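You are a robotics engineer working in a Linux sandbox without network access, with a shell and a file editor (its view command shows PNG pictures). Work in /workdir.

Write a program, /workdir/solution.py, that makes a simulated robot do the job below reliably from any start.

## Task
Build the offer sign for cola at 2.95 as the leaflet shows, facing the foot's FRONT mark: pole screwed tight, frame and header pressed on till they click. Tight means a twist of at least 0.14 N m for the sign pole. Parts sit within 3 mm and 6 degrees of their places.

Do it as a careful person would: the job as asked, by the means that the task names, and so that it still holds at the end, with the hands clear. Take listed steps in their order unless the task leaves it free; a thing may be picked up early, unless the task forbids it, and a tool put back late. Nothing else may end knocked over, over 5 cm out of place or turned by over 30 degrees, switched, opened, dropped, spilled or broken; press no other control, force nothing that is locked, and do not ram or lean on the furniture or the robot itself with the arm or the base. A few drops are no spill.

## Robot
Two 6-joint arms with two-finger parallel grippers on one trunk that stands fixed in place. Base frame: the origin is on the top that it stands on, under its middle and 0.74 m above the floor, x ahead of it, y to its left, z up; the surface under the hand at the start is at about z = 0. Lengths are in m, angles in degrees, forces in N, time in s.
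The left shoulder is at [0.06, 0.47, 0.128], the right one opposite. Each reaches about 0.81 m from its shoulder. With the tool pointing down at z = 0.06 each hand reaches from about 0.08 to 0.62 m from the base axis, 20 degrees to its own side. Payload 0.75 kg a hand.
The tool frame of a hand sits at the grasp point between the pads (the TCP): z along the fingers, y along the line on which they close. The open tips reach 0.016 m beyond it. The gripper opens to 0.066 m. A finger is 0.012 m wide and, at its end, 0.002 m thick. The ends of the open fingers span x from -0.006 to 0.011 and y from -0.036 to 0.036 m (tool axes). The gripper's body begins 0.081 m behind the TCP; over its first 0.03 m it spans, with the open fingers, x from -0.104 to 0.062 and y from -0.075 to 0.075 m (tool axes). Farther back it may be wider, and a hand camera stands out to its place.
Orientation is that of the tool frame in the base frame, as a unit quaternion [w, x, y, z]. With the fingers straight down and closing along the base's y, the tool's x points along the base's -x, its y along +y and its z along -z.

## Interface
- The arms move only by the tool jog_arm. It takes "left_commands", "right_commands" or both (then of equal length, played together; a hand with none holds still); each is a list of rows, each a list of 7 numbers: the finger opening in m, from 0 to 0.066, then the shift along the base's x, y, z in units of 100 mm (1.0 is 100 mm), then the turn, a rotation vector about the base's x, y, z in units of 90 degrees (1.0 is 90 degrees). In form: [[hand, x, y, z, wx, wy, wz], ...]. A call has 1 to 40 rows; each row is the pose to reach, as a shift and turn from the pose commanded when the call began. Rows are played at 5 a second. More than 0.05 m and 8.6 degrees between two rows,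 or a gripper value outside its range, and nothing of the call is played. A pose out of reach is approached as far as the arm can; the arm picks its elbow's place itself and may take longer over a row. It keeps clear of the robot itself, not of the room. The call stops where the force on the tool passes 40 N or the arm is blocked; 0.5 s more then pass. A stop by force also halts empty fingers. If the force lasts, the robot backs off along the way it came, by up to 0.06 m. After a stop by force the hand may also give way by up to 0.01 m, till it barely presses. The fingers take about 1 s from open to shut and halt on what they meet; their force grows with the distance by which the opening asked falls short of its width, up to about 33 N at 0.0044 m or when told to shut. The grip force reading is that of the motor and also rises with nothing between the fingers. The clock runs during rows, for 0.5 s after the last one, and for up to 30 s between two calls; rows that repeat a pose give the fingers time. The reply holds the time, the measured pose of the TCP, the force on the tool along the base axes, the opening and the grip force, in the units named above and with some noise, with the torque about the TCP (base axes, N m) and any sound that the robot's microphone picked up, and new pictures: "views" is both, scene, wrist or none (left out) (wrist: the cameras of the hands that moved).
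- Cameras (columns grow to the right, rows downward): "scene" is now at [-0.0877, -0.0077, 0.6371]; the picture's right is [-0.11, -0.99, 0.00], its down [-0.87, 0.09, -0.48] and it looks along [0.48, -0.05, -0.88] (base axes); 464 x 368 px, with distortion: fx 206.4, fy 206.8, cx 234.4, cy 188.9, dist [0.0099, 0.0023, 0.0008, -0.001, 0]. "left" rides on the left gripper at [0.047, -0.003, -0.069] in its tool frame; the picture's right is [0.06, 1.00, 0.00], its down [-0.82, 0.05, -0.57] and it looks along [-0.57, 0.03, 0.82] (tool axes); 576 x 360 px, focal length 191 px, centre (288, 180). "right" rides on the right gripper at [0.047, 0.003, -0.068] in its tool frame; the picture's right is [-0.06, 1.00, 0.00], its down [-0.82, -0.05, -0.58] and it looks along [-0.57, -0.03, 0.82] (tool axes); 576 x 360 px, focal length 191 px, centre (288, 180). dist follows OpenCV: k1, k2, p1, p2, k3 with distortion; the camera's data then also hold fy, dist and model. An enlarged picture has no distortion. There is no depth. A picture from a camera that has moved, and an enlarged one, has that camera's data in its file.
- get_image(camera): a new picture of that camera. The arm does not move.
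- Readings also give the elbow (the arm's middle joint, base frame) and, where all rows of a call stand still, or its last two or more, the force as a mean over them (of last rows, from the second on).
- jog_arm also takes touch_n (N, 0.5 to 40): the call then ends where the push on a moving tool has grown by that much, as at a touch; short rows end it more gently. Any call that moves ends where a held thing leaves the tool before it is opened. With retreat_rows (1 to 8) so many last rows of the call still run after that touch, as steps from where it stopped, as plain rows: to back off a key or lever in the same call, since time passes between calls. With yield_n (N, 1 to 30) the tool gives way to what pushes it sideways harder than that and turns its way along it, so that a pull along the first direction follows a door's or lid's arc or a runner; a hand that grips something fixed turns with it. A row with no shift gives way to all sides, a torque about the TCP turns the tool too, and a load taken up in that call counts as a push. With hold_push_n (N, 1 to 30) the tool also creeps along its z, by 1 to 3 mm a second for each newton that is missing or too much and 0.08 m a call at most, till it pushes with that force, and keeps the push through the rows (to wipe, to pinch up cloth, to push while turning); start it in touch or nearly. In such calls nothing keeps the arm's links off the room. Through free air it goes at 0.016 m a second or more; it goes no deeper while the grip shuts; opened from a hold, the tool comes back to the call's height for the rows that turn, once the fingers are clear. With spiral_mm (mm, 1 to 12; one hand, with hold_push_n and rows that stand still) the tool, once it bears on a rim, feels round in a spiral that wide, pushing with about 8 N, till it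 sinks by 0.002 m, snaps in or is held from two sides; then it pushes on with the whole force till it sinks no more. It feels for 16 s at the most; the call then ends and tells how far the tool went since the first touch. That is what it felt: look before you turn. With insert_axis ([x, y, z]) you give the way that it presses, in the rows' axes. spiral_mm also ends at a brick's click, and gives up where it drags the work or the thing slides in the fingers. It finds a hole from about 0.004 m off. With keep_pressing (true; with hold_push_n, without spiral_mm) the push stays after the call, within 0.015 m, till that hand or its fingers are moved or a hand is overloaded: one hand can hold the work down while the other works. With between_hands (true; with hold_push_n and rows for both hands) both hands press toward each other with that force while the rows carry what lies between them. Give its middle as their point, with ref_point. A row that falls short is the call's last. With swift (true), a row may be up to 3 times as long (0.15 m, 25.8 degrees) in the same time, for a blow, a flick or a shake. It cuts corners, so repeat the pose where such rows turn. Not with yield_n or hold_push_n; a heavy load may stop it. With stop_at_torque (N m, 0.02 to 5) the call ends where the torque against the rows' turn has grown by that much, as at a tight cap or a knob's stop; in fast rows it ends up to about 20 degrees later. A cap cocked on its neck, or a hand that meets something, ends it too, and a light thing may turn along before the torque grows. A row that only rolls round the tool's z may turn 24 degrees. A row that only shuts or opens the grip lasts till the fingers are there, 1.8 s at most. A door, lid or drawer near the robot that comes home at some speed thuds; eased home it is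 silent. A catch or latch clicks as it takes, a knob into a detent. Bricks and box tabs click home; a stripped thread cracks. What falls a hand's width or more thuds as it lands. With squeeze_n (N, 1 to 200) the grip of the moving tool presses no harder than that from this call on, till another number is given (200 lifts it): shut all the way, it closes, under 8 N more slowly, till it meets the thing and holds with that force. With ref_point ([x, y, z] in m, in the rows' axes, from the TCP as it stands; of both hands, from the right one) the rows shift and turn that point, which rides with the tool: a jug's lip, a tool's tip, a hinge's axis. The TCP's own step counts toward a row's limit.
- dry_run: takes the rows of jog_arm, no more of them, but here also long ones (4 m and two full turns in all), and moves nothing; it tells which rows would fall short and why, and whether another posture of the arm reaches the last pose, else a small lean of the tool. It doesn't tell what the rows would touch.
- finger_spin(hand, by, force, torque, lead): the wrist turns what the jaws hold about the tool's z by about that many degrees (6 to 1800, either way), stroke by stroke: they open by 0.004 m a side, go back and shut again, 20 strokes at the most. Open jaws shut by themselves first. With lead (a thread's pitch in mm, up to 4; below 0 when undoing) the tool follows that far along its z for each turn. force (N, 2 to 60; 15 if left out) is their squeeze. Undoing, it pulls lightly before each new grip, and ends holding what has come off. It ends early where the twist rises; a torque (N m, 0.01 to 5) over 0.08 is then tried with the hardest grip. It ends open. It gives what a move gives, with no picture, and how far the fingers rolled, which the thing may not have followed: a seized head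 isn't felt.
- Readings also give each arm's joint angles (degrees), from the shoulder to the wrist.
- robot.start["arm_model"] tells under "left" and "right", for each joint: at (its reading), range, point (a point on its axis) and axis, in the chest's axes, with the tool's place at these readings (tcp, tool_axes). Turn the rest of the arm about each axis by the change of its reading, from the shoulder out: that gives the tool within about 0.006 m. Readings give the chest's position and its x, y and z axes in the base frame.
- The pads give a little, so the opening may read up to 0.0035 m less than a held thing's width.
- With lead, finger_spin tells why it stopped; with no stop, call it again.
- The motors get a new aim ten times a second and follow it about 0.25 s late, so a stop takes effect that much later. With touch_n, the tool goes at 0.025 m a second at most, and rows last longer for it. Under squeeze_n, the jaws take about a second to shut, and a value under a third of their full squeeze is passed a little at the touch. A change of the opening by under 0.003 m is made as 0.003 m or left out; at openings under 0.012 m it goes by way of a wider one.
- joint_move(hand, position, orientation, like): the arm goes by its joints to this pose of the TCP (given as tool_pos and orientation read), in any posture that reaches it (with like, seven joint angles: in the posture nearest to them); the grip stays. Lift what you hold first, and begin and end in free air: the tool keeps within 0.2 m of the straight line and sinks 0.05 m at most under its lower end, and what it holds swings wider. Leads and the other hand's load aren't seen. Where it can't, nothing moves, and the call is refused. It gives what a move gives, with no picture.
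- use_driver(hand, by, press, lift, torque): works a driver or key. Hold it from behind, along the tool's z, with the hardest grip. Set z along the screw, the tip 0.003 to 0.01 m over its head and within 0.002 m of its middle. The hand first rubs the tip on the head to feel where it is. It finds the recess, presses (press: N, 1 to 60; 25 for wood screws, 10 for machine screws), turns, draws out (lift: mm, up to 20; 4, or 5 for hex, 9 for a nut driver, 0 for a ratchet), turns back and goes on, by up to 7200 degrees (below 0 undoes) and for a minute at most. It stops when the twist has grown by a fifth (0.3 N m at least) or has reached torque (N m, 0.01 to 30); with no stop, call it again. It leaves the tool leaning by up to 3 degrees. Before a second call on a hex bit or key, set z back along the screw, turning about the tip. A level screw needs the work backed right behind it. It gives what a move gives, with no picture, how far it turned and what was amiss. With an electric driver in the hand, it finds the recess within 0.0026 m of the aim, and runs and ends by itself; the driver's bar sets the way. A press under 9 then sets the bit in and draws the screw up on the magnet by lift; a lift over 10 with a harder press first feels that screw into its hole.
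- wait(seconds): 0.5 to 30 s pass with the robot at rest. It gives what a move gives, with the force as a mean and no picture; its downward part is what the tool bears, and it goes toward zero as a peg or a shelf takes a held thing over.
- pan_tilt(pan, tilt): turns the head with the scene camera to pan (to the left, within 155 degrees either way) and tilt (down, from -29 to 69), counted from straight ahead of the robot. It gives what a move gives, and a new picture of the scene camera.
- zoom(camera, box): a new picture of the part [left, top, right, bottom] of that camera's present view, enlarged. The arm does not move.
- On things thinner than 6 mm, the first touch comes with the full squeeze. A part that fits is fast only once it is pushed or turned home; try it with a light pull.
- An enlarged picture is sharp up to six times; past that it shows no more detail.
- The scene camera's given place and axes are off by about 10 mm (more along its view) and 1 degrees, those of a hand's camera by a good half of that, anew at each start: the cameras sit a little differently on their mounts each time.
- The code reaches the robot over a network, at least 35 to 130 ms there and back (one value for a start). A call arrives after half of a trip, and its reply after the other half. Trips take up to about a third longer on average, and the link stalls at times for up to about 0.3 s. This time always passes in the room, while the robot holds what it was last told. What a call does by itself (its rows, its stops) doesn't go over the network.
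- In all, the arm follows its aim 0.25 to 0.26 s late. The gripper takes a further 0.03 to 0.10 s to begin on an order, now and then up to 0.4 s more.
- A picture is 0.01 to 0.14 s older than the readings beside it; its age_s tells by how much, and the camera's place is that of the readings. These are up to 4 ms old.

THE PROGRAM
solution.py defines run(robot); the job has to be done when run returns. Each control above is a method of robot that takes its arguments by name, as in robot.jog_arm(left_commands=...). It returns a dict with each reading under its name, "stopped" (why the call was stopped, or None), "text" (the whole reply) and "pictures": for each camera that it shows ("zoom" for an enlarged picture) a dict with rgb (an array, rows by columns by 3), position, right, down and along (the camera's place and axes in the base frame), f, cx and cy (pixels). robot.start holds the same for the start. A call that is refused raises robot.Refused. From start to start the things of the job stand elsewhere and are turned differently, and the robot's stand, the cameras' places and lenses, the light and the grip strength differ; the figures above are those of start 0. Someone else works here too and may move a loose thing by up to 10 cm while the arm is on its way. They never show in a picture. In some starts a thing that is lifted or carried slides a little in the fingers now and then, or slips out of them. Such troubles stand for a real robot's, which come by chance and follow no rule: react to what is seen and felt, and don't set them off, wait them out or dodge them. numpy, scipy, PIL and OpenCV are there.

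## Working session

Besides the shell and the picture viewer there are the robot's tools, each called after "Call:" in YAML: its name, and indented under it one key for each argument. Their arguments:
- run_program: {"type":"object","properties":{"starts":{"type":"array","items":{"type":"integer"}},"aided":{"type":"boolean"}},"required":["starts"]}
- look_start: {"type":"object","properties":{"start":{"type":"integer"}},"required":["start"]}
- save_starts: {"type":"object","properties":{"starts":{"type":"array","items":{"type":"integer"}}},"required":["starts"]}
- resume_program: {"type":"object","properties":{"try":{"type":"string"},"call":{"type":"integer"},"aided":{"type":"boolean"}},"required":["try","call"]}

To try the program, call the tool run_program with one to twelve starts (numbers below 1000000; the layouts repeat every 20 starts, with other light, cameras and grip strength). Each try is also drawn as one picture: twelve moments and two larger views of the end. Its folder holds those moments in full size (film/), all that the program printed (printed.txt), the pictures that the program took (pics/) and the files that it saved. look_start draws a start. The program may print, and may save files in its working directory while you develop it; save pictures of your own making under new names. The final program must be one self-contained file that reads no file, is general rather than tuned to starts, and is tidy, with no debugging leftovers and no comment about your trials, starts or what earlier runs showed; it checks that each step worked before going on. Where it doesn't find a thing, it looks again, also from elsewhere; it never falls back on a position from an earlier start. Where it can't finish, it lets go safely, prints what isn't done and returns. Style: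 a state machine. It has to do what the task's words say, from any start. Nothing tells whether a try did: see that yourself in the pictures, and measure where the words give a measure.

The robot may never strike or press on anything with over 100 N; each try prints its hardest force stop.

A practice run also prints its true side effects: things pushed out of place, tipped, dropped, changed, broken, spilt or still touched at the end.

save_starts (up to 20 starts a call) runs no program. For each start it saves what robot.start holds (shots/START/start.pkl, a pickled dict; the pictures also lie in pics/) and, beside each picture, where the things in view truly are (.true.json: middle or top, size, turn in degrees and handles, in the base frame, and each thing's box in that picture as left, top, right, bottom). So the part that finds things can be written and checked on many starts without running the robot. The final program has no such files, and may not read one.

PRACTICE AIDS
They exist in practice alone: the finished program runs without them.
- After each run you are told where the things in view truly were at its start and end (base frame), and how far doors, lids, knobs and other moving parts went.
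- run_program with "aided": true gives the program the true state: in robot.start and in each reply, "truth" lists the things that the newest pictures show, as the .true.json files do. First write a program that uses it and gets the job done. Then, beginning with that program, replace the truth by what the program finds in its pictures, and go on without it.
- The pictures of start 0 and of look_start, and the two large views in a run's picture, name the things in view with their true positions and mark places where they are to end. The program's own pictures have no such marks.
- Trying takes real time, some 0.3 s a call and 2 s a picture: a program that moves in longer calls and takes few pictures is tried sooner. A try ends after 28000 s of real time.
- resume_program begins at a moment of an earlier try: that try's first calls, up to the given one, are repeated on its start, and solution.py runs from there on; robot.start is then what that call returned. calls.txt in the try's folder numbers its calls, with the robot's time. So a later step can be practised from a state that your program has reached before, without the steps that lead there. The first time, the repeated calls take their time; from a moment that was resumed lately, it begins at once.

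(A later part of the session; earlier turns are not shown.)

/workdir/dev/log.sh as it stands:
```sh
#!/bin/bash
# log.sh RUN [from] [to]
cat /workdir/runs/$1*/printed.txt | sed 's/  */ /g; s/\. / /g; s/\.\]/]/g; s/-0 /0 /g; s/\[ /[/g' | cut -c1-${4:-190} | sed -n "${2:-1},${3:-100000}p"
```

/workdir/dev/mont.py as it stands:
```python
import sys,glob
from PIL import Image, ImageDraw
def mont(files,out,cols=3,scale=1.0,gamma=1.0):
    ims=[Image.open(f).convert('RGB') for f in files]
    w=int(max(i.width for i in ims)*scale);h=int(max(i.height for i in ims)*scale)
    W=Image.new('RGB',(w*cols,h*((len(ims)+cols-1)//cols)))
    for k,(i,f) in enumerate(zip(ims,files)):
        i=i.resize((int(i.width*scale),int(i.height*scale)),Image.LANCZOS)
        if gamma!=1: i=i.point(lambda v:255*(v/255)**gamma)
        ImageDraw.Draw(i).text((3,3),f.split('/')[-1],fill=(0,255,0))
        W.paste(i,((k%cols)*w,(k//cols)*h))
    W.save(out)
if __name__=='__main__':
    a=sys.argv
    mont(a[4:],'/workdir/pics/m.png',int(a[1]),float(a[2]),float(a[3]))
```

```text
    #620 MISPLACED [ 0.1 -0.2  0.1  0.6  0.1  0.1]  [ 0.1 -0.2  0.1  0.6  0.1  0.1]
== finish  #620 t=1217.5 cpu=261 
The sign is built.

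start 208: the program ran to its end; ended at 941 s after 544 calls; force stops 0; side effects: none; picture: runs/044_start208/film.png
truly, at the start (base frame, m): sign foot middle [0.232, -0.095, 0.016], turned 167.0 degrees; cola tile middle [0.409, -0.353, 0.043], turned -108.0 degrees; number two tile middle [0.328, -0.423, 0.043], turned -108.0 degrees; number nine tile middle [0.283, -0.385, 0.043], turned -108.0 degrees; number five tile middle [0.361, -0.324, 0.043], turned -108.0 degrees; sign pole middle [0.175, 0.049, 0.013], turned -95.0 degrees; price frame middle [0.325, 0.1, 0.042], turned -90.0 degrees; sign header middle [0.446, 0.075, 0.008], turned 68.0 degrees; number seven tile middle [0.344, -0.373, 0.043], turned -108.0 degrees; number three tile middle [0.302, -0.328, 0.043], turned -108.0 degrees; tea tile middle [0.384, -0.429, 0.043], turned -108.0 degrees; tile holder middle [0.344, -0.373, 0.011], turned -108.0 degrees; leaflet middle [0.627, -0.068, 0.133], turned -88.0 degrees
truly, at the end (base frame, m): sign foot middle [0.232, -0.095, 0.016], turned 167.0 degrees; cola tile middle [0.29, -0.109, 0.131], turned 167.0 degrees; number two tile middle [0.237, -0.096, 0.131], turned 167.0 degrees; number nine tile middle [0.194, -0.087, 0.131], turned 167.0 degrees; number five tile middle [0.156, -0.078, 0.131], turned 167.0 degrees; sign pole middle [0.232, -0.095, 0.055], turned -33.0 degrees; price frame middle [0.232, -0.095, 0.123], turned 167.0 degrees; sign header middle [0.232, -0.095, 0.176], turned 167.0 degrees; tea tile middle [0.372, -0.431, 0.043], turned -108.0 degrees; number seven tile middle [0.333, -0.375, 0.043], turned -109.0 degrees; number three tile middle [0.291, -0.329, 0.043], turned -109.0 degrees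; tile holder middle [0.333, -0.375, 0.011], turned -109.0 degrees
 [ 0.1 -0.2  0.6  0.3 -0.  -0. ]
    #512 MISPLACED [-2.2  2.6 43.6  0.6 -0.5  3.1] in hand [ 2.6  0.4  0.5 -0.1  0.5  0.1]
    #514 arrive right: [-0.8  0.1 -0.7] [-0.   0.2 -1.1 -0.3 -0.2 -0. ]
    #515 arrive right: [-0.1  0.4 -1.  -0.1 -0.1 -0.1]
    #518 right sees foot: q 0.99 off [ 0.7  0.4 -0.6  0.  -0.   0. ] chi 1 
    #518 right sees frame: q 0.88 off [-0.1 -0.2  0.1  0.1 -0.  -0.1] chi 1 
    #518 right sees header: q 0.86 off [-0.  -0.1  0.2 -0.1 -0.3 -0. ] chi 0 
    #521 left sees foot: q 0.00 off [0. 0. 0. 0. 0. 0.] chi 0 REJECTED
    #521 left sees frame: q 0.95 off [-0.4  1.2  0.4 -0.1  0.  -0.1] chi 10 
    #521 left sees header: q 0.78 off [-0.2  0.1  0.5  0.   0.1  0.1] chi 0 
      frame on foot [ 0.1 -0.2  0.7  0.3 -0.  -0. ]
    #521 MISPLACED [ 0.3  1.1 13.2  0.1 -0.1 -0.1] in hand [ 2.6  0.4  0.5 -0.1  0.5  0.1]
      there? True [ 0.3  1.1 -1.8  0.1 -0.1 -0.1]
    #524 arrive right: [ 0.1  0.9 -0.6] [ 0.7  0.5 -0.1] [ 0.3 -0.2 -1.  -0.1 -0.1  0.1]
    #525 push -6: off [ 0.  -0.2  1.5  0.4 -0.1  0.4] F [-0.7, 1.0, 15.4]
    #528 right sees foot: q 0.99 off [-0.1 -0.1 -0.7 -0.   0.1  0.1] chi 0 
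    #528 right sees frame: q 0.96 off [-0.1  0.3 -0.4 -0.1 -0.  -0. ] chi 1 
    #528 right sees header: q 0.80 off [-0.   0.2 -0.2  0.2 -0.  -0.1] chi 2 
    #531 left sees foot: q 0.00 off [0. 0. 0. 0. 0. 0.] chi 0 REJECTED
    #531 left sees frame: q 0.96 off [-0.5  0.2  0.1 -0.  -0.  -0.3] chi 1 
    #531 left sees header: q 1.09 off [-0.4 -0.1 -0.7 -0.  -0.   0.1] chi 1 
      frame on foot [ 0.1 -0.2  0.7  0.3 -0.  -0. ]
    #531 MISPLACED [-0.2  0.3  1.1 -0.5  0.   0.3] in hand [2.  0.3 1.  0.  0.5 0.2]
== press header #531 t=915.5 cpu=131 
    #533 jog_arm t=920.7 stopped=None | heard: snap
    #533 push -12: off [-0.1 -0.4  0.   0.4 -0.1 -0.2] F [1.3, 7.0, 18.7]
== check header #536 t=925.9 cpu=131 
    #539 right sees foot: q 0.87 off [ 0.4 -0.6 -0.6 -0.1  0.  -0. ] chi 0 
    #539 right sees frame: q 0.92 off [-0.1 -0.3  0.3  0.1  0.   0.1] chi 1 
    #539 right sees header: q 0.95 off [ 1.6 -0.4  1.  -0.9  0.5 -0.1] chi 7 
    #542 left sees foot: q 0.00 off [0. 0. 0. 0. 0. 0.] chi 0 REJECTED
    #542 left sees frame: q 0.97 off [ 0.3  0.8 -0.1  0.   0.   0. ] chi 1 
    #542 left sees header: q 1.15 off [-0.3 -0.6 -0.7 -0.  -0.   0.1] chi 2 
      frame on foot [ 0.1 -0.2  0.7  0.3 -0.  -0.1]
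    #542 MISPLACED [ 0.1  0.1  0.2  0.8 -0.  -0.1]  [ 0.1  0.1  0.2  0.8 -0.  -0.1]
== finish  #542 t=929.2 cpu=133 
The sign is built.

start 209: the program ran to its end; ended at 945 s after 542 calls; force stops 0; side effects: none; picture: runs/044_start209/film.png
truly, at the start (base frame, m): sign foot middle [0.197, 0.038, 0.016], turned -38.0 degrees; cola tile middle [0.292, -0.175, 0.043], turned -82.0 degrees; number two tile middle [0.25, -0.273, 0.043], turned -82.0 degrees; number nine tile middle [0.193, -0.259, 0.043], turned -82.0 degrees; number five tile middle [0.236, -0.17, 0.043], turned -82.0 degrees; sign pole middle [0.115, 0.242, 0.013], turned 101.0 degrees; price frame middle [0.313, 0.302, 0.042], turned -92.0 degrees; sign header middle [0.362, 0.243, 0.019], turned -87.0 degrees; leaflet middle [0.499, 0.119, 0.133], turned -92.0 degrees; number seven tile middle [0.243, -0.222, 0.043], turned -82.0 degrees; tea tile middle [0.303, -0.254, 0.043], turned -82.0 degrees; number three tile middle [0.184, -0.2, 0.043], turned -82.0 degrees; tile holder middle [0.243, -0.222, 0.011], turned -82.0 degrees
truly, at the end (base frame, m): sign foot middle [0.194, 0.049, 0.016], turned -42.0 degrees; cola tile middle [0.149, 0.088, 0.131], turned -42.0 degrees; number two tile middle [0.19, 0.052, 0.131], turned -42.0 degrees; number nine tile middle [0.223, 0.022, 0.131], turned -42.0 degrees; number five tile middle [0.251, -0.003, 0.131], turned -42.0 degrees; sign pole middle [0.194, 0.049, 0.055], turned 164.0 degrees; price frame middle [0.194, 0.049, 0.123], turned -42.0 degrees; sign header middle [0.194, 0.049, 0.176], turned -42.0 degrees; tea tile middle [0.295, -0.259, 0.043], turned -82.0 degrees; number seven tile middle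 [0.235, -0.226, 0.043], turned -82.0 degrees; tile holder middle [0.235, -0.226, 0.011], turned -82.0 degrees; number three tile middle [0.175, -0.204, 0.043], turned -82.0 degrees; leaflet middle [0.499, 0.119, 0.133], turned -92.0 degrees
der: q 0.83 off [ 1.6  0.2  0.   0.1 -0.7  0.1] chi 4 
      frame on foot [-0.1  0.1  0.6 -0.1 -0.  -0.1]
    #513 MISPLACED [-0.  -7.6 52.8 -1.6  1.7 -0.9] in hand [-1.1 -0.5 -2.8  0.2 -0.  -0.1]
    #515 arrive left: [ 0.9 -0.3 -1.6] [ 0.  -0.1 -1.2 -0.1  0.1 -0.1]
    #517 arrive left: [-1.4 -0.2 -1.4] [-0.2 -0.4 -1.1 -0.1  0.1 -0.3]
    #520 left sees foot: q 1.18 off [-0.3 -0.2 -0.2 -0.   0.1 -0. ] chi 0 
    #520 left sees frame: q 0.98 off [-0.3 -0.3  0.   0.2 -0.2 -0.1] chi 1 
    #520 left sees header: q 0.88 off [-1.   0.9  0.5  0.4  0.5 -0. ] chi 0 SLID1 from q 0.72
    #523 right sees foot: q 0.00 off [0. 0. 0. 0. 0. 0.] chi 0 REJECTED
    #523 right sees frame: q 0.97 off [-0.9 -0.2  0.  -0.  -0.1  0.1] chi 8 
    #523 right sees header: q 0.88 off [ 1.  -0.4 -1.2 -0.5 -0.6  0. ] chi 1 
      frame on foot [-0.1  0.   0.6 -0.  -0.  -0.1]
    #523 MISPLACED [-0.4  0.6 12.1 -0.3  0.1 -0.2] in hand [-0.8 -0.5 -2.2  0.2 -0.2 -0.1]
      there? True [-0.4  0.6 -2.9 -0.3  0.1 -0.2]
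    #524 arrive left: [-0.4  0.5 -1.  -0.2  0.2 -0. ]
    #525 push -6: off [-0.6  0.5  1.2 -0.2  0.2 -0.1] F [-0.1, -1.8, 12.8]
    #526 wait t=924.0 stopped=None | heard: snap
    #528 left sees foot: q 1.04 off [-1.   1.2  2.3  0.1  0.   0.3] chi 6 
    #528 left sees frame: q 0.98 off [-0.1 -0.2  0.   0.1 -0.1 -0.2] chi 1 
    #528 left sees header: q 0.93 off [-0.3  0.3  0.1  0.5  0.6 -0. ] chi 0 
    #531 right sees foot: q 0.00 off [0. 0. 0. 0. 0. 0.] chi 0 REJECTED
    #531 right sees frame: q 1.02 off [ 0.3 -0.   0.1  0.  -0.1 -0. ] chi 1 
    #531 right sees header: q 1.00 off [ 0.2 -0.  -0.1 -0.5 -0.2 -0. ] chi 1 
      frame on foot [-0.1  0.1  0.6 -0.  -0.  -0.3]
    #531 MISPLACED [ 0.4 -0.1  0.3 -0.6 -0.1 -0. ] in hand [-0.9 -0.6 -3.   0.4 -0.1 -0.1]
== press header #531 t=926.2 cpu=143 
== check header #534 t=932.0 cpu=143 
    #537 left sees foot: q 1.16 off [ 0.6 -1.4 -1.4 -0.1  0.  -0.1] chi 2 
    #537 left sees frame: q 0.97 off [ 0.1  0.1 -0.  -0.1  0.1  0.1] chi 0 
    #537 left sees header: q 0.96 off [-0.2  0.   0.6  0.2  0.7 -0.2] chi 2 
    #540 right sees foot: q 0.00 off [0. 0. 0. 0. 0. 0.] chi 0 REJECTED
    #540 right sees frame: q 0.98 off [-0.4 -0.2  0.2  0.1  0.  -0.1] chi 1 
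    #540 right sees header: q 0.99 off [ 0.4 -0.3 -0.2 -0.2  0.2 -0. ] chi 1 
      frame on foot [-0.1  0.1  0.6 -0.  -0.  -0.2]
    #540 MISPLACED [ 0.4 -0.1  0.3 -0.3  0.1 -0.1]  [ 0.4 -0.1  0.3 -0.3  0.1 -0.1]
== finish  #540 t=935.3 cpu=145 
The sign is built.
```

```bash
cd /workdir && python3 dev/sum.py 044 2>&1 | cut -c1-330
```

```text
===== 044_start200 arrivals 40 tries 154 of 7: 7 
 pole#21l <#75 r:pole q0.66 [4.4 8.9 0.8 0.2 0.3 0.1] SLID1 from q 0.24> <#82 l:pole q0.67 [-1.1 -8.8 -0.6 -1 0 0 ] > <#85 r:pole q0.56 [2.4 6.3 0.8 1.6 -0.5 0.1] SLID1 from q 0.24> p0:z2.1/2N <#96 l:pole q0.66 [-1.1 -6.5 -0.4 -1.1 0.2 -0.1] > <#99 r:pole q0.51 [1.4 6.4 1.3 3.4 -0.5 0.1] SLID1 from q 0.20> p-3:z1.2/3N 
 frame#173l HO p-6:z12.2/29N p-6:z1.2/12N snap p-12:z0.9/18N 
 cola#280r p0:z0.8/1N p-3:z0.1/4N 
 two#346r p0:z2.7/1N p-3:z-0.1/7N 
 nine#413r p0:z0.4/2N p-3:z1.6/-1N 
 five#474r p0:z-2.9/2N p-3:z12.6/16N 
 header#538l HO p-6:z1.5/15N p-12:z1.3/19N p-17:z1.1/21N snap p-22:z0.2/30N t=1133.9 {The sign is built.}
===== 044_start201 arrivals 45 tries 123 of 7: 3 
 pole#20l p0:z-0.4/0N p-3:z-0.2/9N 
 frame#148l p-6:z11.4/30N p-6:z1/11N snap p-12:z0.8/18N 
 cola#225l p0:z-5.4/2N p-3:z-0.1/7N 
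 two#284l HO HO p0:z-1.2/2N p-3:z0.4/9N 
 nine#406l p0:z-2/2N p-3:z0.2/12N 
 five#470l p0:z1.1/1N p-3:z-0.3/4N 
 header#533l <#536 l:header q0.97 [0 0 -1.4 0 -3.8 0 ] > p-6:z7.8/24N p-6:z7.9/23N p-6:z0.6/13N snap p-12:z0.2/17N t=1101.3 {The sign is built.}
===== 044_start202 arrivals 34 tries 91 of 7: 1 
 pole#20l HO p0:z0/7N p-3:z-0.2/7N 
 frame#156l p-6:z0.6/14N snap p-12:z0.6/21N 
 cola#219r p0:z0.8/1N p-3:z-0.1/2N 
 two#277r p0:z3.9/2N p-3:z0.7/8N 
 nine#336r p0:z1.1/2N p-3:z0.1/7N 
 five#400r p0:z-2.3/2N p-3:z-0.1/7N 
 header#461l p-6:z0.9/14N p-12:z0.8/18N snap p-17:z-0.2/22N t=932.2 {The sign is built.}
===== 044_start203 arrivals 41 tries 117 of 7: 2 
 pole#23l <#58 r:foot q0.76 [-0.2 -0.5 -1.6 -0.1 0.1 0 ] > p0:z-0.8/3N p-3:z-0.7/7N 
 frame#167l HO <#222 r:frame q0.73 [0.1 1.1 -11.1 -0.3 -0.4 0 ] SLID1 from q 0.32> {Setback in mount: the frame has left the hand.} RECOVER#231 
 frame#242r snap p-12:z-1.5/16N 
 cola#273r p0:z-1/1N p-3:z-0.2/5N 
 two#334r p0:z0/1N p-3:z-0.1/6N 
 nine#394r <#429 l:nine q0.86 [0.3 -1.3 -6.7 -0.7 0.1 0.2] > p0:z-0.1/2N p-3:z0.2/7N 
 five#462r p0:z1.9/2N p-3:z-0.3/8N 
 header#523l HO {#539 jog_arm t=962.5 stopped=stopped in row 7 (left hand): the held thing left the tool; the commanded pose is} {Setback in hand_over: the left arm was stopped.} RECOVER#539 
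 header#548l HO p-6:z0.2/13N snap t=1121.3 {The sign is built.}
===== 044_start204 arrivals 51 tries 115 of 7: 3 
 pole#20l p0:z8.4/14N p0:z8.7/15N p0:z8.7/15N p0:z-0.1/5N p-3:z-0.4/7N 
 frame#185l p-6:z10.6/29N <#239 l:frame q0.78 [1 2.2 -5.7 5.2 -1.1 0.1] SLID1 from q 0.40> {#256 jog_arm t=421.5 stopped=stopped in row 8 (left hand): the held thing left the tool; the commanded pose is} {Setback in mount: the left arm was stopped.} RECOVER#256 
 frame#267l HO <#303 r:frame q0.89 [0.7 1.3 0.5 -0.6 0.4 -0.6] SLID1 from q 0.67> p-6:z0.4/13N p-12:z1.6/19N p-17:z1.6/24N p-22:z1.6/23N snap p-27:z0.6/31N 
 cola#357l p0:z0/1N p-3:z0.7/4N 
 two#419r p0:z0.7/3N p-3:z0.1/8N 
 nine#484r p0:z-0.5/2N p-3:z0/9N 
 five#545r p0:z2/1N p-3:z2.5/4N 
 header#604l p-6:z1.4/16N p-12:z1.3/19N snap p-17:z0.3/22N t=1115.8 {The sign is built.}
===== 044_start205 arrivals 39 tries 170 of 7: 11 
 pole#21l p0:z9.7/12N p-3:z0.6/8N 
 frame#144l p-6:z0.3/14N p-12:z1.9/15N snap p-17:z0.7/23N 
 cola#212r p0:z1/2N p-3:z-0.2/4N 
 two#274r p0:z-2.7/2N p-3:z0.4/-0N 
 nine#342r p0:z-2.8/2N p-3:z0.2/8N 
 five#414r p0:z-0.3/2N p-3:z-0.1/7N 
 header#506l p-6:z8.1/14N p-6:z7/16N p-6:z0.9/14N p-12:z1.3/15N snap p-17:z1/21N t=1132.5 {The sign is built.}
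===== 044_start206 arrivals 38 tries 131 of 7: 6 
 pole#23r p0:z-0.2/6N p-3:z-0.4/8N 
 frame#143l HO <#175 r:frame q0.83 [1.9 -0.4 14.9 0.7 -0.7 -0.3] SLID1 from q 0.57> p-6:z0.5/12N p-12:z1.4/20N snap p-17:z0.6/24N 
 cola#237r p0:z0.9/2N p-3:z-0.4/8N 
 two#302r p0:z-0.7/0N p-3:z-0.2/10N 
 nine#377r p0:z0.5/1N p-3:z-0.1/9N 
 five#451r p0:z0.4/1N p-3:z-0.8/9N 
 header#516l HO p-6:z1/17N p-12:z0.6/19N snap p-17:z-0.4/27N t=1077.1 {The sign is built.}
===== 044_start207 arrivals 40 tries 106 of 7: 0 
 pole#23r <#58 l:pole q0.38 [-9.3 -6.9 2.9 -0.3 1.1 -0.1] SLID1 from q 0.22> {#59 jog_arm t=115.3 stopped=stopped in row 13 (right hand): the held thing left the tool; the commanded pose i} {Setback in mount: the right arm was stopped.} RECOVER#59 
 pole#72l <#75 l:pole q0.75 [22.1 0.5 -19.5 1.7 -3.1 -1.6] > {Setback in mount: the left arm is held back.} RECOVER#122 <#197 l:pole q0.59 [1.6 -2.5 -0.4 0.5 -0.4 0.3] > 
 frame#200l HO <#254 r:frame q0.73 [1.4 1.2 -6.3 2.1 -2.6 0.1] > <#257 l:frame q0.59 [-0.8 -0.3 -5.7 1 -2.1 0 ] > p-6:z0.9/14N snap p-12:z1.3/18N 
 cola#290r p0:z-0.1/2N p-3:z-0.3/6N 
 two#350r p0:z-1.1/1N p-3:z1.9/1N 
 nine#412r p0:z-1.7/1N p-3:z0.2/9N 
 five#475r p0:z-7.2/1N p-3:z2.9/4N 
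 header#537l HO p-6:z3.1/16N snap p-12:z1.4/15N t=1217.5 {The sign is built.}
===== 044_start208 arrivals 38 tries 74 of 7: 0 
 pole#20r p0:z0.1/1N p-3:z-0.2/6N 
 frame#132l HO p-6:z11.2/30N p-6:z0.6/12N snap p-12:z0.6/18N 
 cola#229r p0:z-0.7/2N p-3:z-0.3/10N 
 two#289r p0:z-2/3N p-3:z-0.1/10N 
 nine#347r p0:z-1/2N p-3:z-0.1/9N 
 five#403r p0:z-2.1/2N p-3:z0.1/12N 
 header#461l HO p-6:z1.5/15N snap p-12:z0/19N t=929.2 {The sign is built.}
===== 044_start209 arrivals 37 tries 92 of 7: 1 
 pole#21l HO p0:z0.3/8N p-3:z0.5/8N 
 frame#164l HO snap p-6:z-0.9/14N 
 cola#237r p0:z-2.9/1N p-3:z-0.3/9N 
 two#301r p0:z0.1/2N p-3:z-0.1/2N 
 nine#364r p0:z-2.6/1N p-3:z0/4N 
 five#427r p0:z-1.8/1N p-3:z-0.4/3N 
 header#489l <#520 l:header q0.88 [-1 0.9 0.5 0.4 0.5 0 ] SLID1 from q 0.72> p-6:z1.2/13N snap t=935.3 {The sign is built.}
```

View /workdir/runs/044_start203/film.png

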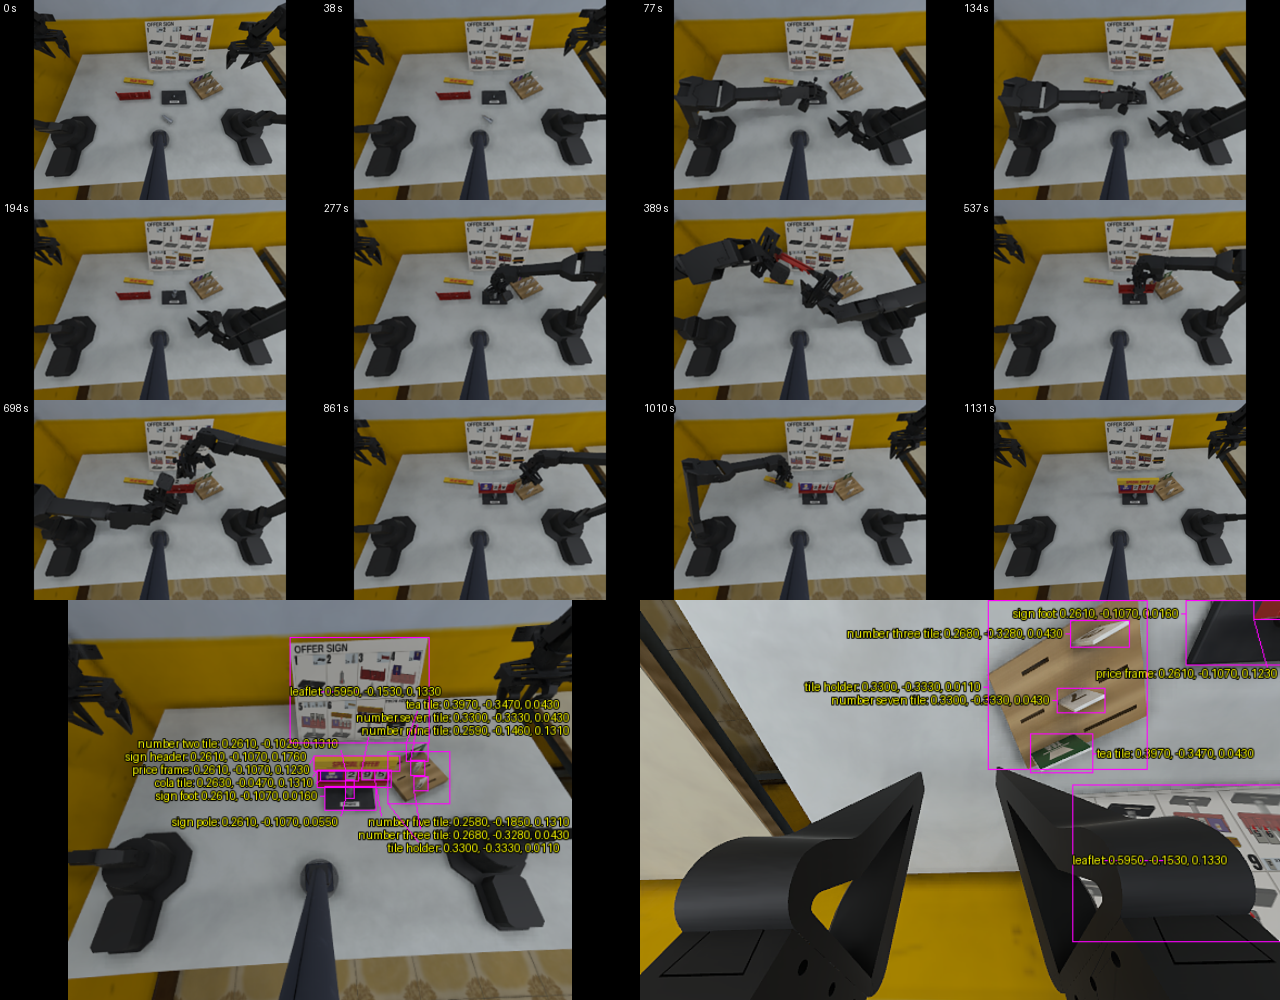

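```bash
cd /workdir && dev/log.sh 044_start207 1 1000 170 | awk '/== mount pole/,/== pick frame/' | head -120
```

```text
== mount pole #37 t=65.2 cpu=37 right pad [1.4 0 43.5] z [0.7 0 -0.7] x [0.7 0 0.7] open 42
 #43 right sees foot: q 0.99 off [-3.4 12.5 0.4 0.2 0 1.4] chi 2 
 #43 right sees pole: q 0.64 off [-0.1 0 -0.8 -0.2 0.4 0 ] chi 1 
 #46 left sees foot: q 0.60 off [-13.7 -12.2 -4.6 -0.6 0.1 -2.9] chi 4 REJECTED
 #46 left sees pole: q 0.36 off [18.8 23.5 -0.5 -0.7 0.6 4.6] chi 3 
 #46 MISPLACED [-7.7 -14.1 51.6 -0.8 1.9 -2 ] in hand [-0.1 -0.2 -0.5 0.2 -0.7 0.2]
 #48 arrive right: [-1.1 0.2 -0.4] [-0.3 -0.1 0.1 0 0.3 -0.1]
 #52 arrive right: [-2.2 0.2 -1 ] [0.4 1.2 -0.3] [-0.7 -0.1 0.7] [0.3 0.5 0 -0.2 0.2 0.4]
 #55 right sees foot: q 0.98 off [-0.5 0 -0.7 0.1 0.1 0.1] chi 0 
 #55 right sees pole: q 0.62 off [-0.2 -0.3 -3.4 -0.2 0.3 0 ] chi 10 
 #58 left sees foot: q 0.20 off [-0.2 2.2 -0.8 1 -0.5 -1.4] chi 6 REJECTED
 #58 left sees pole: q 0.38 off [-9.3 -6.9 2.9 -0.3 1.1 -0.1] chi 3 SLID1 from q 0.22
 #58 MISPLACED [-11.9 -0.5 15.2 -0.2 1.6 0.2] in hand [-8.7 -0.2 -8.8 0.2 -2 0.2]
 there? False [-11.9 -0.5 -0.8 -0.2 1.6 0.2]
 #59 jog_arm t=115.3 stopped=stopped in row 13 (right hand): the held thing left the tool; the commanded pose is now the measured one | 
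Setback in mount: the right arm was stopped.
== recover pole #59 t=115.3 cpu=45 
== survey pole #64 t=132.5 cpu=45 
 #65 changes at [369.1 29.7 57.4] [461.8 -472.5 14.8] [391.7 -466.8 34.3] [201 90.9 63 ] [7.9 -198.6 9.9] [20.7 -290.3 7.7] [42.4 -486.1 13.7] [10.4 -245.1 7.4] [1.3 -263
 #66 scene sees foot: q 1.11 off [1.1 -5.1 0.6 0.1 -0.1 -0.6] chi 2 
 #66 scene sees holder: q 0.86 off [0.2 0 0 0 0 0 ] chi 0 
 #66 scene sees frame: q 0.00 off [0 0 0 0 0 0] chi 0 REJECTED
 #66 scene sees header: q 0.98 off [0.1 -0.1 0 0 0 0.1] chi 0 
 #67 scene sees foot: q 1.10 off [0 0 0.2 0 0 -0.1] chi 0 
 #67 scene sees holder: q 0.00 off [0 0 0 0 0 0] chi 0 REJECTED
 #67 scene sees frame: q 0.87 off [0 0 -0.2 0.1 -0.1 0 ] chi 0 
 #67 scene sees header: q 0.97 off [0.6 0 -0.6 0 0.1 -0.1] chi 0 
 #72 examined pole by scene: best 0.85 flipped 0.00 elsewhere 0.26 on None mid [387.6 42.5 11.9] z [0.6 0.7 -0.4] y [0.2 0.3 0.9] cpu 59
 #72 scene sees pole: q 0.85 off [0.2 0.8 -1.3 -2 1.1 -1.4] chi 1 
== pick pole #72 t=132.5 cpu=61 left pad [0 0 44] z [0 -1 -0.3] x [0 0.3 -1 ] open 42
 #75 left sees foot: q 0.41 off [35.4 8.6 -7.2 0.5 -4.3 0.1] chi 15 REJECTED
 #75 left sees holder: q 0.00 off [0 0 0 0 0 0] chi 0 REJECTED
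 #75 left sees frame: q 0.13 off [4.2 0.9 -1.4 0.1 -0.7 0.5] chi 0 REJECTED
 #75 left sees header: q 0.00 off [0 0 0 0 0 0] chi 0 REJECTED
 #75 examined pole by left: best 0.83 flipped 0.36 elsewhere 0.22 on None mid [410.7 43 -2 ] z [0.6 0.7 -0.3] y [0.2 0.2 1 ] cpu 66
 #75 left sees pole: q 0.75 off [22.1 0.5 -19.5 1.7 -3.1 -1.6] chi 21 
 #78 left sees pole: q 0.76 off [-2.6 -2.3 -0.6 -0.9 -0.7 0.1] chi 15 
 there? False [-3.8 0.6 -28.2 -1.1 -0.6 -0.3]
 #80 arrive left: [-1.3 3.6 2.9] [0.2 0.6 1 -0.1 0 -0.1]
 #82 left sees pole: q 0.79 off [-1.8 -0.9 0.2 -0.6 -0.4 -0.2] chi 5 
 there? True [-1.6 0.1 1.4 -0.7 0 -0.5]
 #84 left shut on 20.8 force 27.7
 #87 left sees pole: q 0.68 off [0 -0.5 0.8 0 0.4 0.6] chi 1 
== mount pole #87 t=177.4 cpu=70 left pad [-0.1 -1.2 44.7] z [0 -1 -0.3] x [0 0.3 -1 ] open 42
 #93 left sees foot: q 0.00 off [0 0 0 0 0 0] chi 0 REJECTED
 #93 left sees pole: q 0.73 off [3.3 -1.3 -0.2 -1.5 -3.4 -0.1] chi 4 
 #96 right sees foot: q 1.12 off [5.3 0.3 1.9 -0.1 -0.7 -0.4] chi 1 
 #96 right sees pole: q 0.75 off [6.9 17.5 -6.4 1 0.4 3.4] chi 19 
 #96 MISPLACED [16.3 -3.2 43.8 -2.8 -1.2 2.9] in hand [-0.1 -0.3 2.9 0.1 -3.4 -0.5]
 #102 arrive left: [-0.7 0 0.2] [0.9 -0.5 0.2] [-0.7 -0.6 0.2] [0.1 -0.6 0.8] [0.8 0.3 -0.1] [0.2 0.4 -0.9 0.2 -0.1 0.4]
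 #105 arrive left: [0.8 0.4 0.2] [-0.6 0.2 -0.3] [-0.2 0.1 0.1 0.1 0.2 0 ]
 #108 left sees foot: q 0.85 off [-0.4 -3.3 1.8 0.6 -0.6 -1.8] chi 6 
 #108 left sees pole: q 0.74 off [-0.1 0.1 -0.1 0 0 0 ] chi 0 
 #111 right sees foot: q 1.08 off [0 0.5 -0.4 -0.1 0 0 ] chi 2 
 #111 right sees pole: q 0.69 off [-0.3 1.3 1.1 -0.4 0.4 0 ] chi 9 
 #111 MISPLACED [4.9 2 13.6 0.6 1.1 1.7] in hand [-0.2 -0.3 3 0.1 -3.5 -0.5]
 there? False [4.9 2 -2.4 0.6 1.1 1.7]
 #113 arrive left: [0 0.7 -0.1] [-0.3 0.5 -0.1 0.1 0.1 -0.1]
 #116 left sees foot: q 0.90 off [0.1 -0.3 0.2 0 -0.1 -0.2] chi 0 
 #116 left sees pole: q 0.75 off [-0.1 0.1 -0.1 0 0 0 ] chi 0 
 #119 right sees foot: q 1.08 off [-0.1 0.4 -0.5 -0.1 0 0 ] chi 5 
 #119 right sees pole: q 0.74 off [0.2 0.4 0.3 -0.2 -0.2 -0.1] chi 2 
 #119 MISPLACED [1.1 1.2 14.2 0.1 0 -0.1] in hand [-0.2 -0.3 3 0.1 -3.7 -0.5]
 there? True [1.1 1.2 -1.8 0.1 0 -0.1]
Setback in mount: the left arm is held back.
== recover pole #122 t=258.1 cpu=81 
== survey pole #127 t=271.3 cpu=81 
 #128 changes at [462.5 488.5 51.8] [385.1 539.7 54 ] [335.2 -67.7 45 ] [201.1 94.8 64 ] [155.7 499.1 12.7] [10.1 -192.9 27 ] [12.7 -306.6 55.4] [44.9 -483.8 15.9]
 #129 scene sees foot: q 1.07 off [-2.6 2.6 0.5 0.1 -0.2 0.8] chi 3 
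 #129 scene sees holder: q 0.86 off [0.1 0 0 -0.1 0 0.1] chi 0 
 #129 scene sees frame: q 0.00 off [0 0 0 0 0 0] chi 0 REJECTED
 #129 scene sees header: q 0.98 off [0.1 0.3 0 0 0 0.1] chi 0 
 #130 scene sees foot: q 1.07 off [-0.4 0.2 0.7 0 -0.1 0.1] chi 0 
 #130 scene sees holder: q 0.85 off [0.2 -0.3 0 -0.1 0 0 ] chi 0 
 #130 scene sees frame: q 0.00 off [0 0 0 0 0 0] chi 0 REJECTED
 #130 scene sees header: q 0.98 off [0.1 0 0 0 0 0 ] chi 0 
 #131 scene sees foot: q 1.08 off [-0.5 0.2 0.5 0.1 -0.1 0 ] chi 0 
 #131 scene sees holder: q 0.87 off [-0.1 0.1 0 -0.1 0 0 ] chi 0 
 #131 scene sees frame: q 0.00 off [0 0 0 0 0 0] chi 0 REJECTED
 #131 scene sees header: q 0.98 off [0 0 0 0 0 -0] chi 0 
 #132 scene sees foot: q 0.89 off [-0.1 0.1 0 0 0 0 ] chi 0 
 #132 scene sees holder: q 0.00 off [0 0 0 0 0 0] chi 0 REJECTED
 #132 scene sees frame: q 0.92 off [0.2 0.2 0 0 0 -0.1] chi 0 
 #132 scene sees header: q 0.00 off [0 0 0 0 0 0] chi 0 REJECTED
 #133 scene sees foot: q 1.09 off [-0.2 0 0.3 0 -0.1 0 ] chi 0 
 #133 scene sees holder: q 0.87 off [0 0 -0.2 -0.1 0.2 0 ] chi 0 
 #133 scene sees frame: q 0.86 off [-0.1 0.1 -0.1 0.2 -0.1 0.2] chi 0 
 #133 scene sees header: q 0.98 off [0.1 0 -0.3 0 0.1 -0.1] chi 0 
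 #134 scene sees foot: q 0.00 off [0 0 0 0 0 0] chi 0 REJECTED
 #134 scene sees holder: q 0.00 off [0 0 0 0 0 0] chi 0 REJECTED
 #134 scene sees frame: q 0.00 off [0 0 0 0 0 0] chi 0 REJECTED
 #134 scene sees header: q 0.00 off [0 0 0 0 0 0] chi 0 REJECTED
 #135 scene sees foot: q 0.00 off [0 0 0 0 0 0] chi 0 REJECTED
 #135 scene sees holder: q 0.00 off [0 0 0 0 0 0] chi 0 REJECTED
 #135 scene sees frame: q 0.00 off [0 0 0 0 0 0] chi 0 REJECTED
 #135 scene sees header: q 0.00 off [0 0 0 0 0 0] chi 0 REJECTED
 #136 scene sees foot: q 0.99 off [-0.1 -0.1 0.1 0 0 0 ] chi 0 
 #136 scene sees holder: q 0.86 off [-0.5 0.1 0.2 0 0.2 -0.1] chi 0 
 #136 scene sees frame: q 0.00 off [0 0 0 0 0 0] chi 0 REJECTED
 #136 scene sees header: q 0.00 off [0 0 0 0 0 0] chi 0 REJECTED
 #137 scene sees foot: q 0.00 off [0 0 0 0 0 0] chi 0 REJECTED
 #137 scene sees holder: q 0.00 off [0 0 0 0 0 0] chi 0 REJECTED
 #137 scene sees frame: q 0.97 off [0.1 0.1 0 -0.1 0 0 ] chi 0 
 #137 scene sees header: q 0.00 off [0 0 0 0 0 0] chi 0 REJECTED
 #138 scene sees foot: q 0.00 off [0 0 0 0 0 0] chi 0 REJECTED
 #138 scene sees holder: q 0.00 off [0 0 0 0 0 0] chi 0 REJECTED
 #138 scene sees frame: q 0.00 off [0 0 0 0 0 0] chi 0 REJECTED
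 #138 scene sees header: q 0.00 off [0 0 0 0 0 0] chi 0 REJECTED
 #138 examined pole by scene: best 0.58 flipped 0.00 elsewhere 0.35 on foot mid [317.4 -56.6 68.6] z [0 0 1] y [-0.6 0.8 0 ] cpu 155
 #138 scene sees pole: q 0.58 off [0.9 -0.1 -0.9 0 -0.1 0 ] chi 0 
== screw pole #138 t=271.3 cpu=155 
 #142 right sees foot: q 1.17 off [-1.5 -2.4 -2 -0.4 0.4 -0.4] chi 1 
 #145 right sees foot: q 1.16 off [-0.1 0 0.3 0.2 -0.1 0.1] chi 1 
 #147 arrive right: [-1.7 5 0.6] [-0.3 -0.1 0.3 0.2 0.1 -0.2]
 #148 right shut on 28.2 force 17.7
 #150 rolled 299 torque [-0.09, 0.14, 0.01] width 0.0276
 #155 right sees foot: q 0.98 off [-0.8 -1.6 0 0 0.1 -0.1] chi 0 
 #156 arrive right: [-0.1 -0.6 0.9 0 0 -0.1]
 #157 right shut on 27.6 force 18.1
 #159 rolled 298 torque [-0.01, 0.05, 0.03] width 0.0277
```

```bash
cd /workdir && python3 dev/mont.py 2 0.8 1 runs/044_start207/fit_046*.jpg runs/044_start207/fit_058*.jpg runs/044_start200/fit_075*.jpg runs/044_start200/fit_085*.jpg; dev/log.sh 044_start200 1 1000 170 | awk '/== mount pole/,/== screw/'
```

```text
== mount pole #66 t=144.4 cpu=31 left pad [1.1 0 46.5] z [0.9 0 -0.5] x [-0.5 0 -0.9] open 42
 #72 left sees foot: q 1.00 off [6.8 4.4 2.6 -0.5 -2.2 -1.4] chi 2 
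 #72 left sees pole: q 0.73 off [0 0 0 -0.1 0.1 0 ] chi 0 
 #75 right sees foot: q 0.95 off [-0.7 -12.9 -0.3 0.9 -0.4 -2.5] chi 3 
 #75 right sees pole: q 0.66 off [4.4 8.9 0.8 0.2 0.3 0.1] chi 11 SLID1 from q 0.24
 #75 MISPLACED [-23.7 -1.3 22.3 -5.1 5.7 2.7] in hand [3.4 -0.5 -9.7 0.3 0.8 -0.6]
 #77 arrive left: [-3.7 -3 -8.1] [-0.1 0 -0.4 -0.2 0.2 0 ]
 #79 arrive left: [-1.8 0.5 -2 ] [-0.1 0.2 1 0.1 0.3 0.2]
 #82 left sees foot: q 0.70 off [-0.4 0.7 -0.8 0.2 0.1 0 ] chi 0 
 #82 left sees pole: q 0.67 off [-1.1 -8.8 -0.6 -1 0 0 ] chi 37 
 #85 right sees foot: q 0.86 off [-0.7 -0.4 0.6 0 -0.2 0 ] chi 6 
 #85 right sees pole: q 0.56 off [2.4 6.3 0.8 1.6 -0.5 0.1] chi 4 SLID1 from q 0.24
 #85 MISPLACED [0.7 0.2 17 1 0.5 0 ] in hand [2.2 -0.2 -8.1 0.1 1.4 -0.4]
 there? True [0.7 0.2 1 1 0.5 0 ]
 #92 arrive left: [0.1 1.5 -1 ] [0.2 -1.6 0.9] [-0.7 2.1 -0.4] [-0.8 0.1 0 ] [1 0.9 -0.4] [-0.7 -0.3 0.6] [1.3 -0.7 0.8 0.1 -0.1 0.1]
 #93 push 0: off [-1 -0.2 2.1 -0.2 -0.1 -0.1] F [-0.4, -2.4, 2.2]
 #96 left sees foot: q 0.93 off [-0.9 -0.4 0.1 -0.4 -0.1 -0.3] chi 1 
 #96 left sees pole: q 0.66 off [-1.1 -6.5 -0.4 -1.1 0.2 -0.1] chi 23 
 #99 right sees foot: q 0.70 off [-1.2 1.6 0.3 0.2 -0.1 0.1] chi 9 
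 #99 right sees pole: q 0.51 off [1.4 6.4 1.3 3.4 -0.5 0.1] chi 1 SLID1 from q 0.20
 #99 MISPLACED [0.7 -0.4 1.4 0 2 0 ] in hand [1.8 -0.3 -8.9 0.1 3.5 -0.4]
== press pole #99 t=212.7 cpu=42 
 #101 push -3: off [-1.1 -0.7 1.2 0 0 0 ] F [1.0, -8.5, 3.1]
== screw pole #104 t=222.4 cpu=42 
```

View /workdir/pics/m.png

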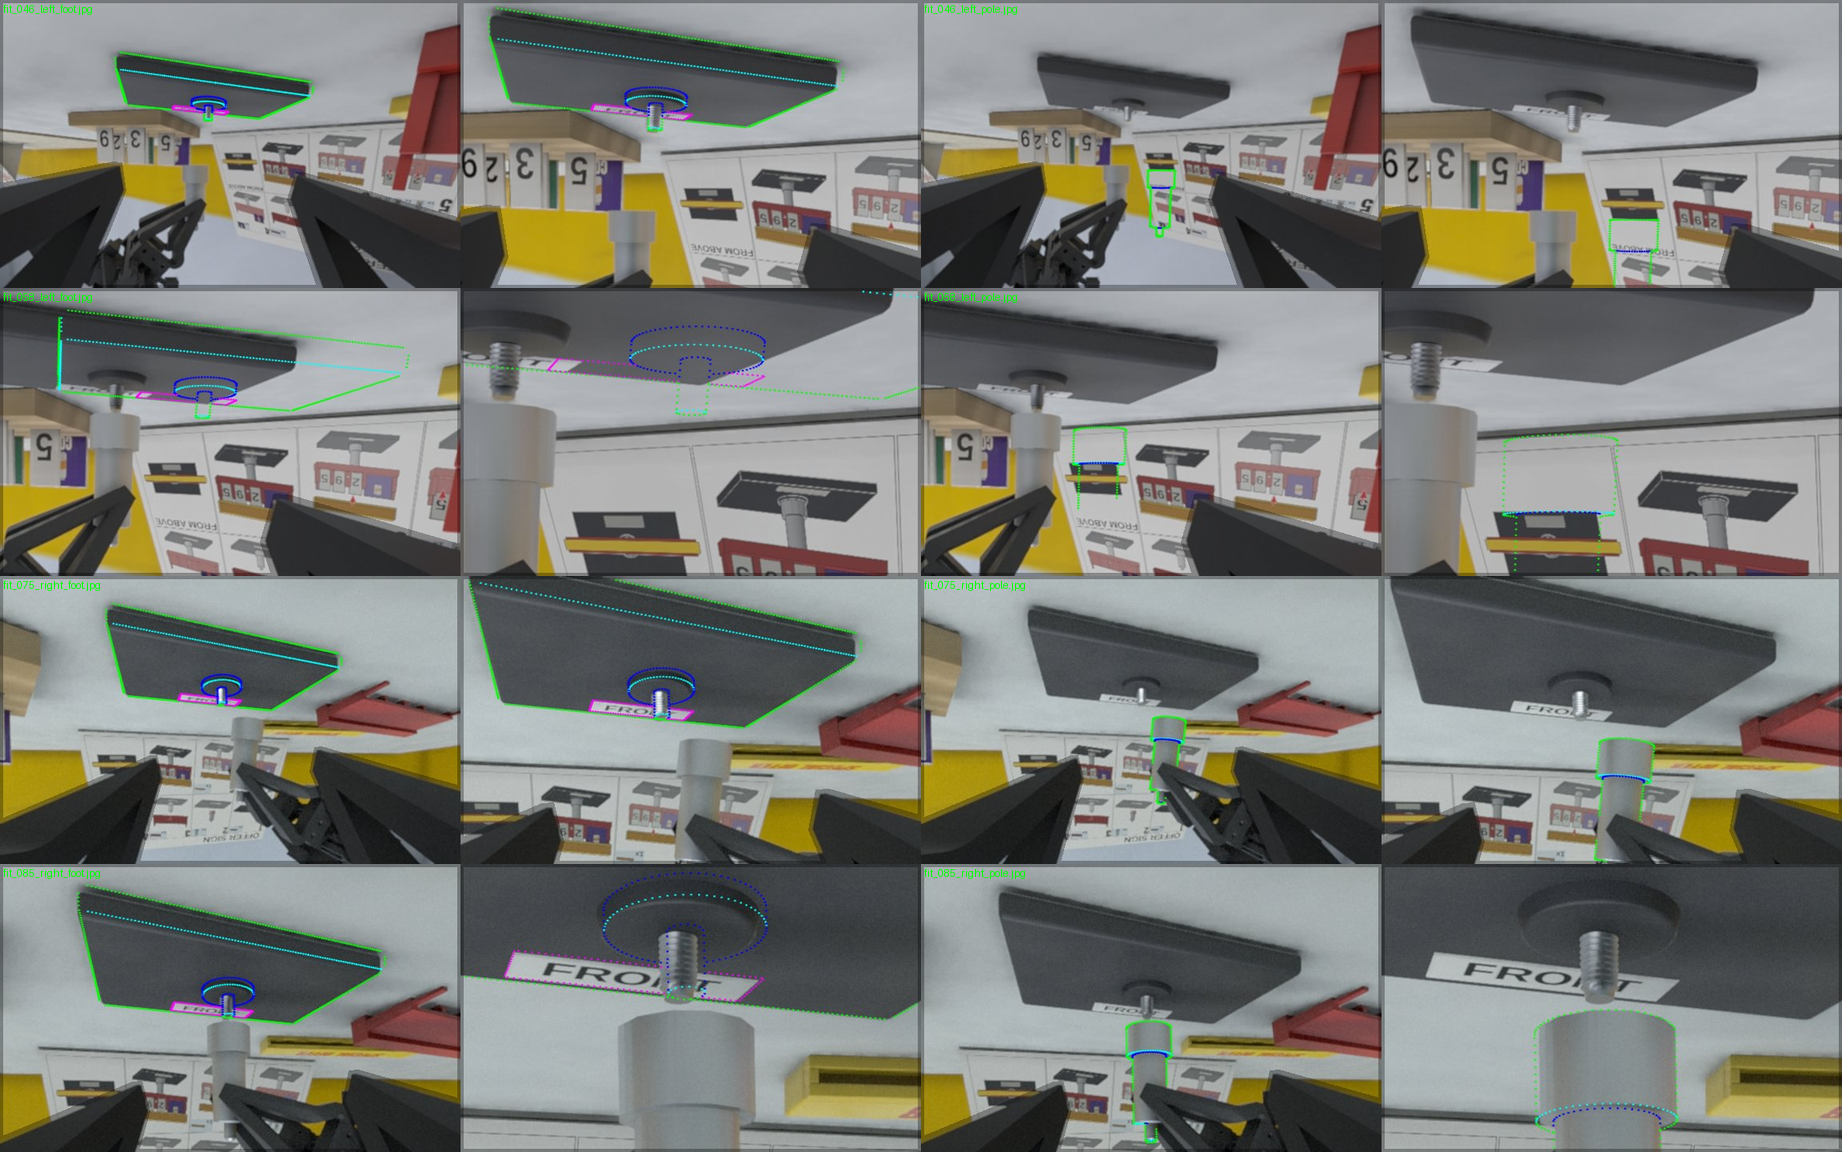

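```bash
cd /workdir && python3 dev/mont.py 2 0.8 1 runs/044_start200/fit_072*.jpg runs/044_start200/fit_082*.jpg runs/044_start200/fit_096*.jpg;  dev/log.sh 044_start200 1 1000 170 | awk '/== pick pole/,/== mount pole/'; grep -n "pole" src/b_shapes.py
```

```text
== pick pole #21 t=7.3 cpu=24 left pad [0 0 44] z [0.9 0 -0.5] x [-0.5 0 -0.9] open 42
 #24 examined pole by left: best 0.72 flipped 0.15 elsewhere 0.32 on None mid [188.1 133 6.1] z [-0.8 0.6 -0.1] y [-0.6 -0.8 0 ] cpu 28
 #24 left sees pole: q 0.64 off [0.3 0 -6.8 0.5 0.7 0 ] chi 1 
 #27 left sees pole: q 0.57 off [0 0.2 0.5 -0.2 0.2 0.1] chi 0 
 there? False [-6.4 -1.3 -31.3 0.2 -1.2 0.2]
 #34 arrive left: [-6.6 1.1 -2.3] [-4.3 0.1 -0.9] [-4.7 -1.1 0.1] [-3.2 -0.2 0.4] [-4.3 -1.7 -0.7] [-3.3 -1.3 -0.6] [-5.1 0.7 1.3 0.1 -1.1 -0.1]
 #36 left sees pole: q 0.59 off [0.4 0 -0.5 0.2 -0.3 0 ] chi 1 
 there? False [-4.9 1 0.8 -0.2 -1.2 -0.2]
 #43 arrive left: [-2.5 0.1 -0.6] [-4.5 -0.6 0.2] [-3.2 0.1 -0.8] [-3.3 -0.2 0.3] [-4.6 -0.1 -0.5] [-2.7 -1.5 -0.7] [-2.7 -1 0 0.3 -1.2 -0.3]
 #45 left sees pole: q 0.60 off [0.1 0.1 0 0.1 -0.2 0 ] chi 0 
 there? False [-2.5 -0.7 0.1 0.1 -1.2 -0.4]
 #52 arrive left: [-5.1 -1.2 0.2] [-3 -1.4 -0.1] [-2.9 1.1 0.4] [-3.8 -0.4 -0.5] [-3.2 -0.9 -0.5] [-3.2 -1.1 -1 ] [-5.5 -1.6 -1.2 0.3 -1.2 0 ]
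 #54 left sees pole: q 0.59 off [-0.1 0 -0.1 0.1 -0.1 0 ] chi 0 
 there? False [-5.2 -1.4 -1.3 0.2 -1.2 -0.1]
 #61 arrive left: [-4.7 -0.9 0.2] [-3.8 1.1 0.2] [-4.1 -1 1.1] [-2.7 -0.7 -1 ] [-4.4 -0.7 1.8] [-3.6 -1.7 -1.4] [-5.1 -0.5 0.5 0.1 -1.3 0.3]
 #63 left shut on 20.6 force 33.3
 #66 left sees pole: q 0.73 off [-0.5 1.1 1.2 -0.4 -0.5 0.8] chi 2 
== mount pole #66 t=144.4 cpu=31 left pad [1.1 0 46.5] z [0.9 0 -0.5] x [-0.5 0 -0.9] open 42
218:    "pole": Shape(cylinders=[(14.5, 0, 18), (11, 18, 61.8), (3.6, 61.8, 72.8), (2.6, 72.8, 74)]),
```

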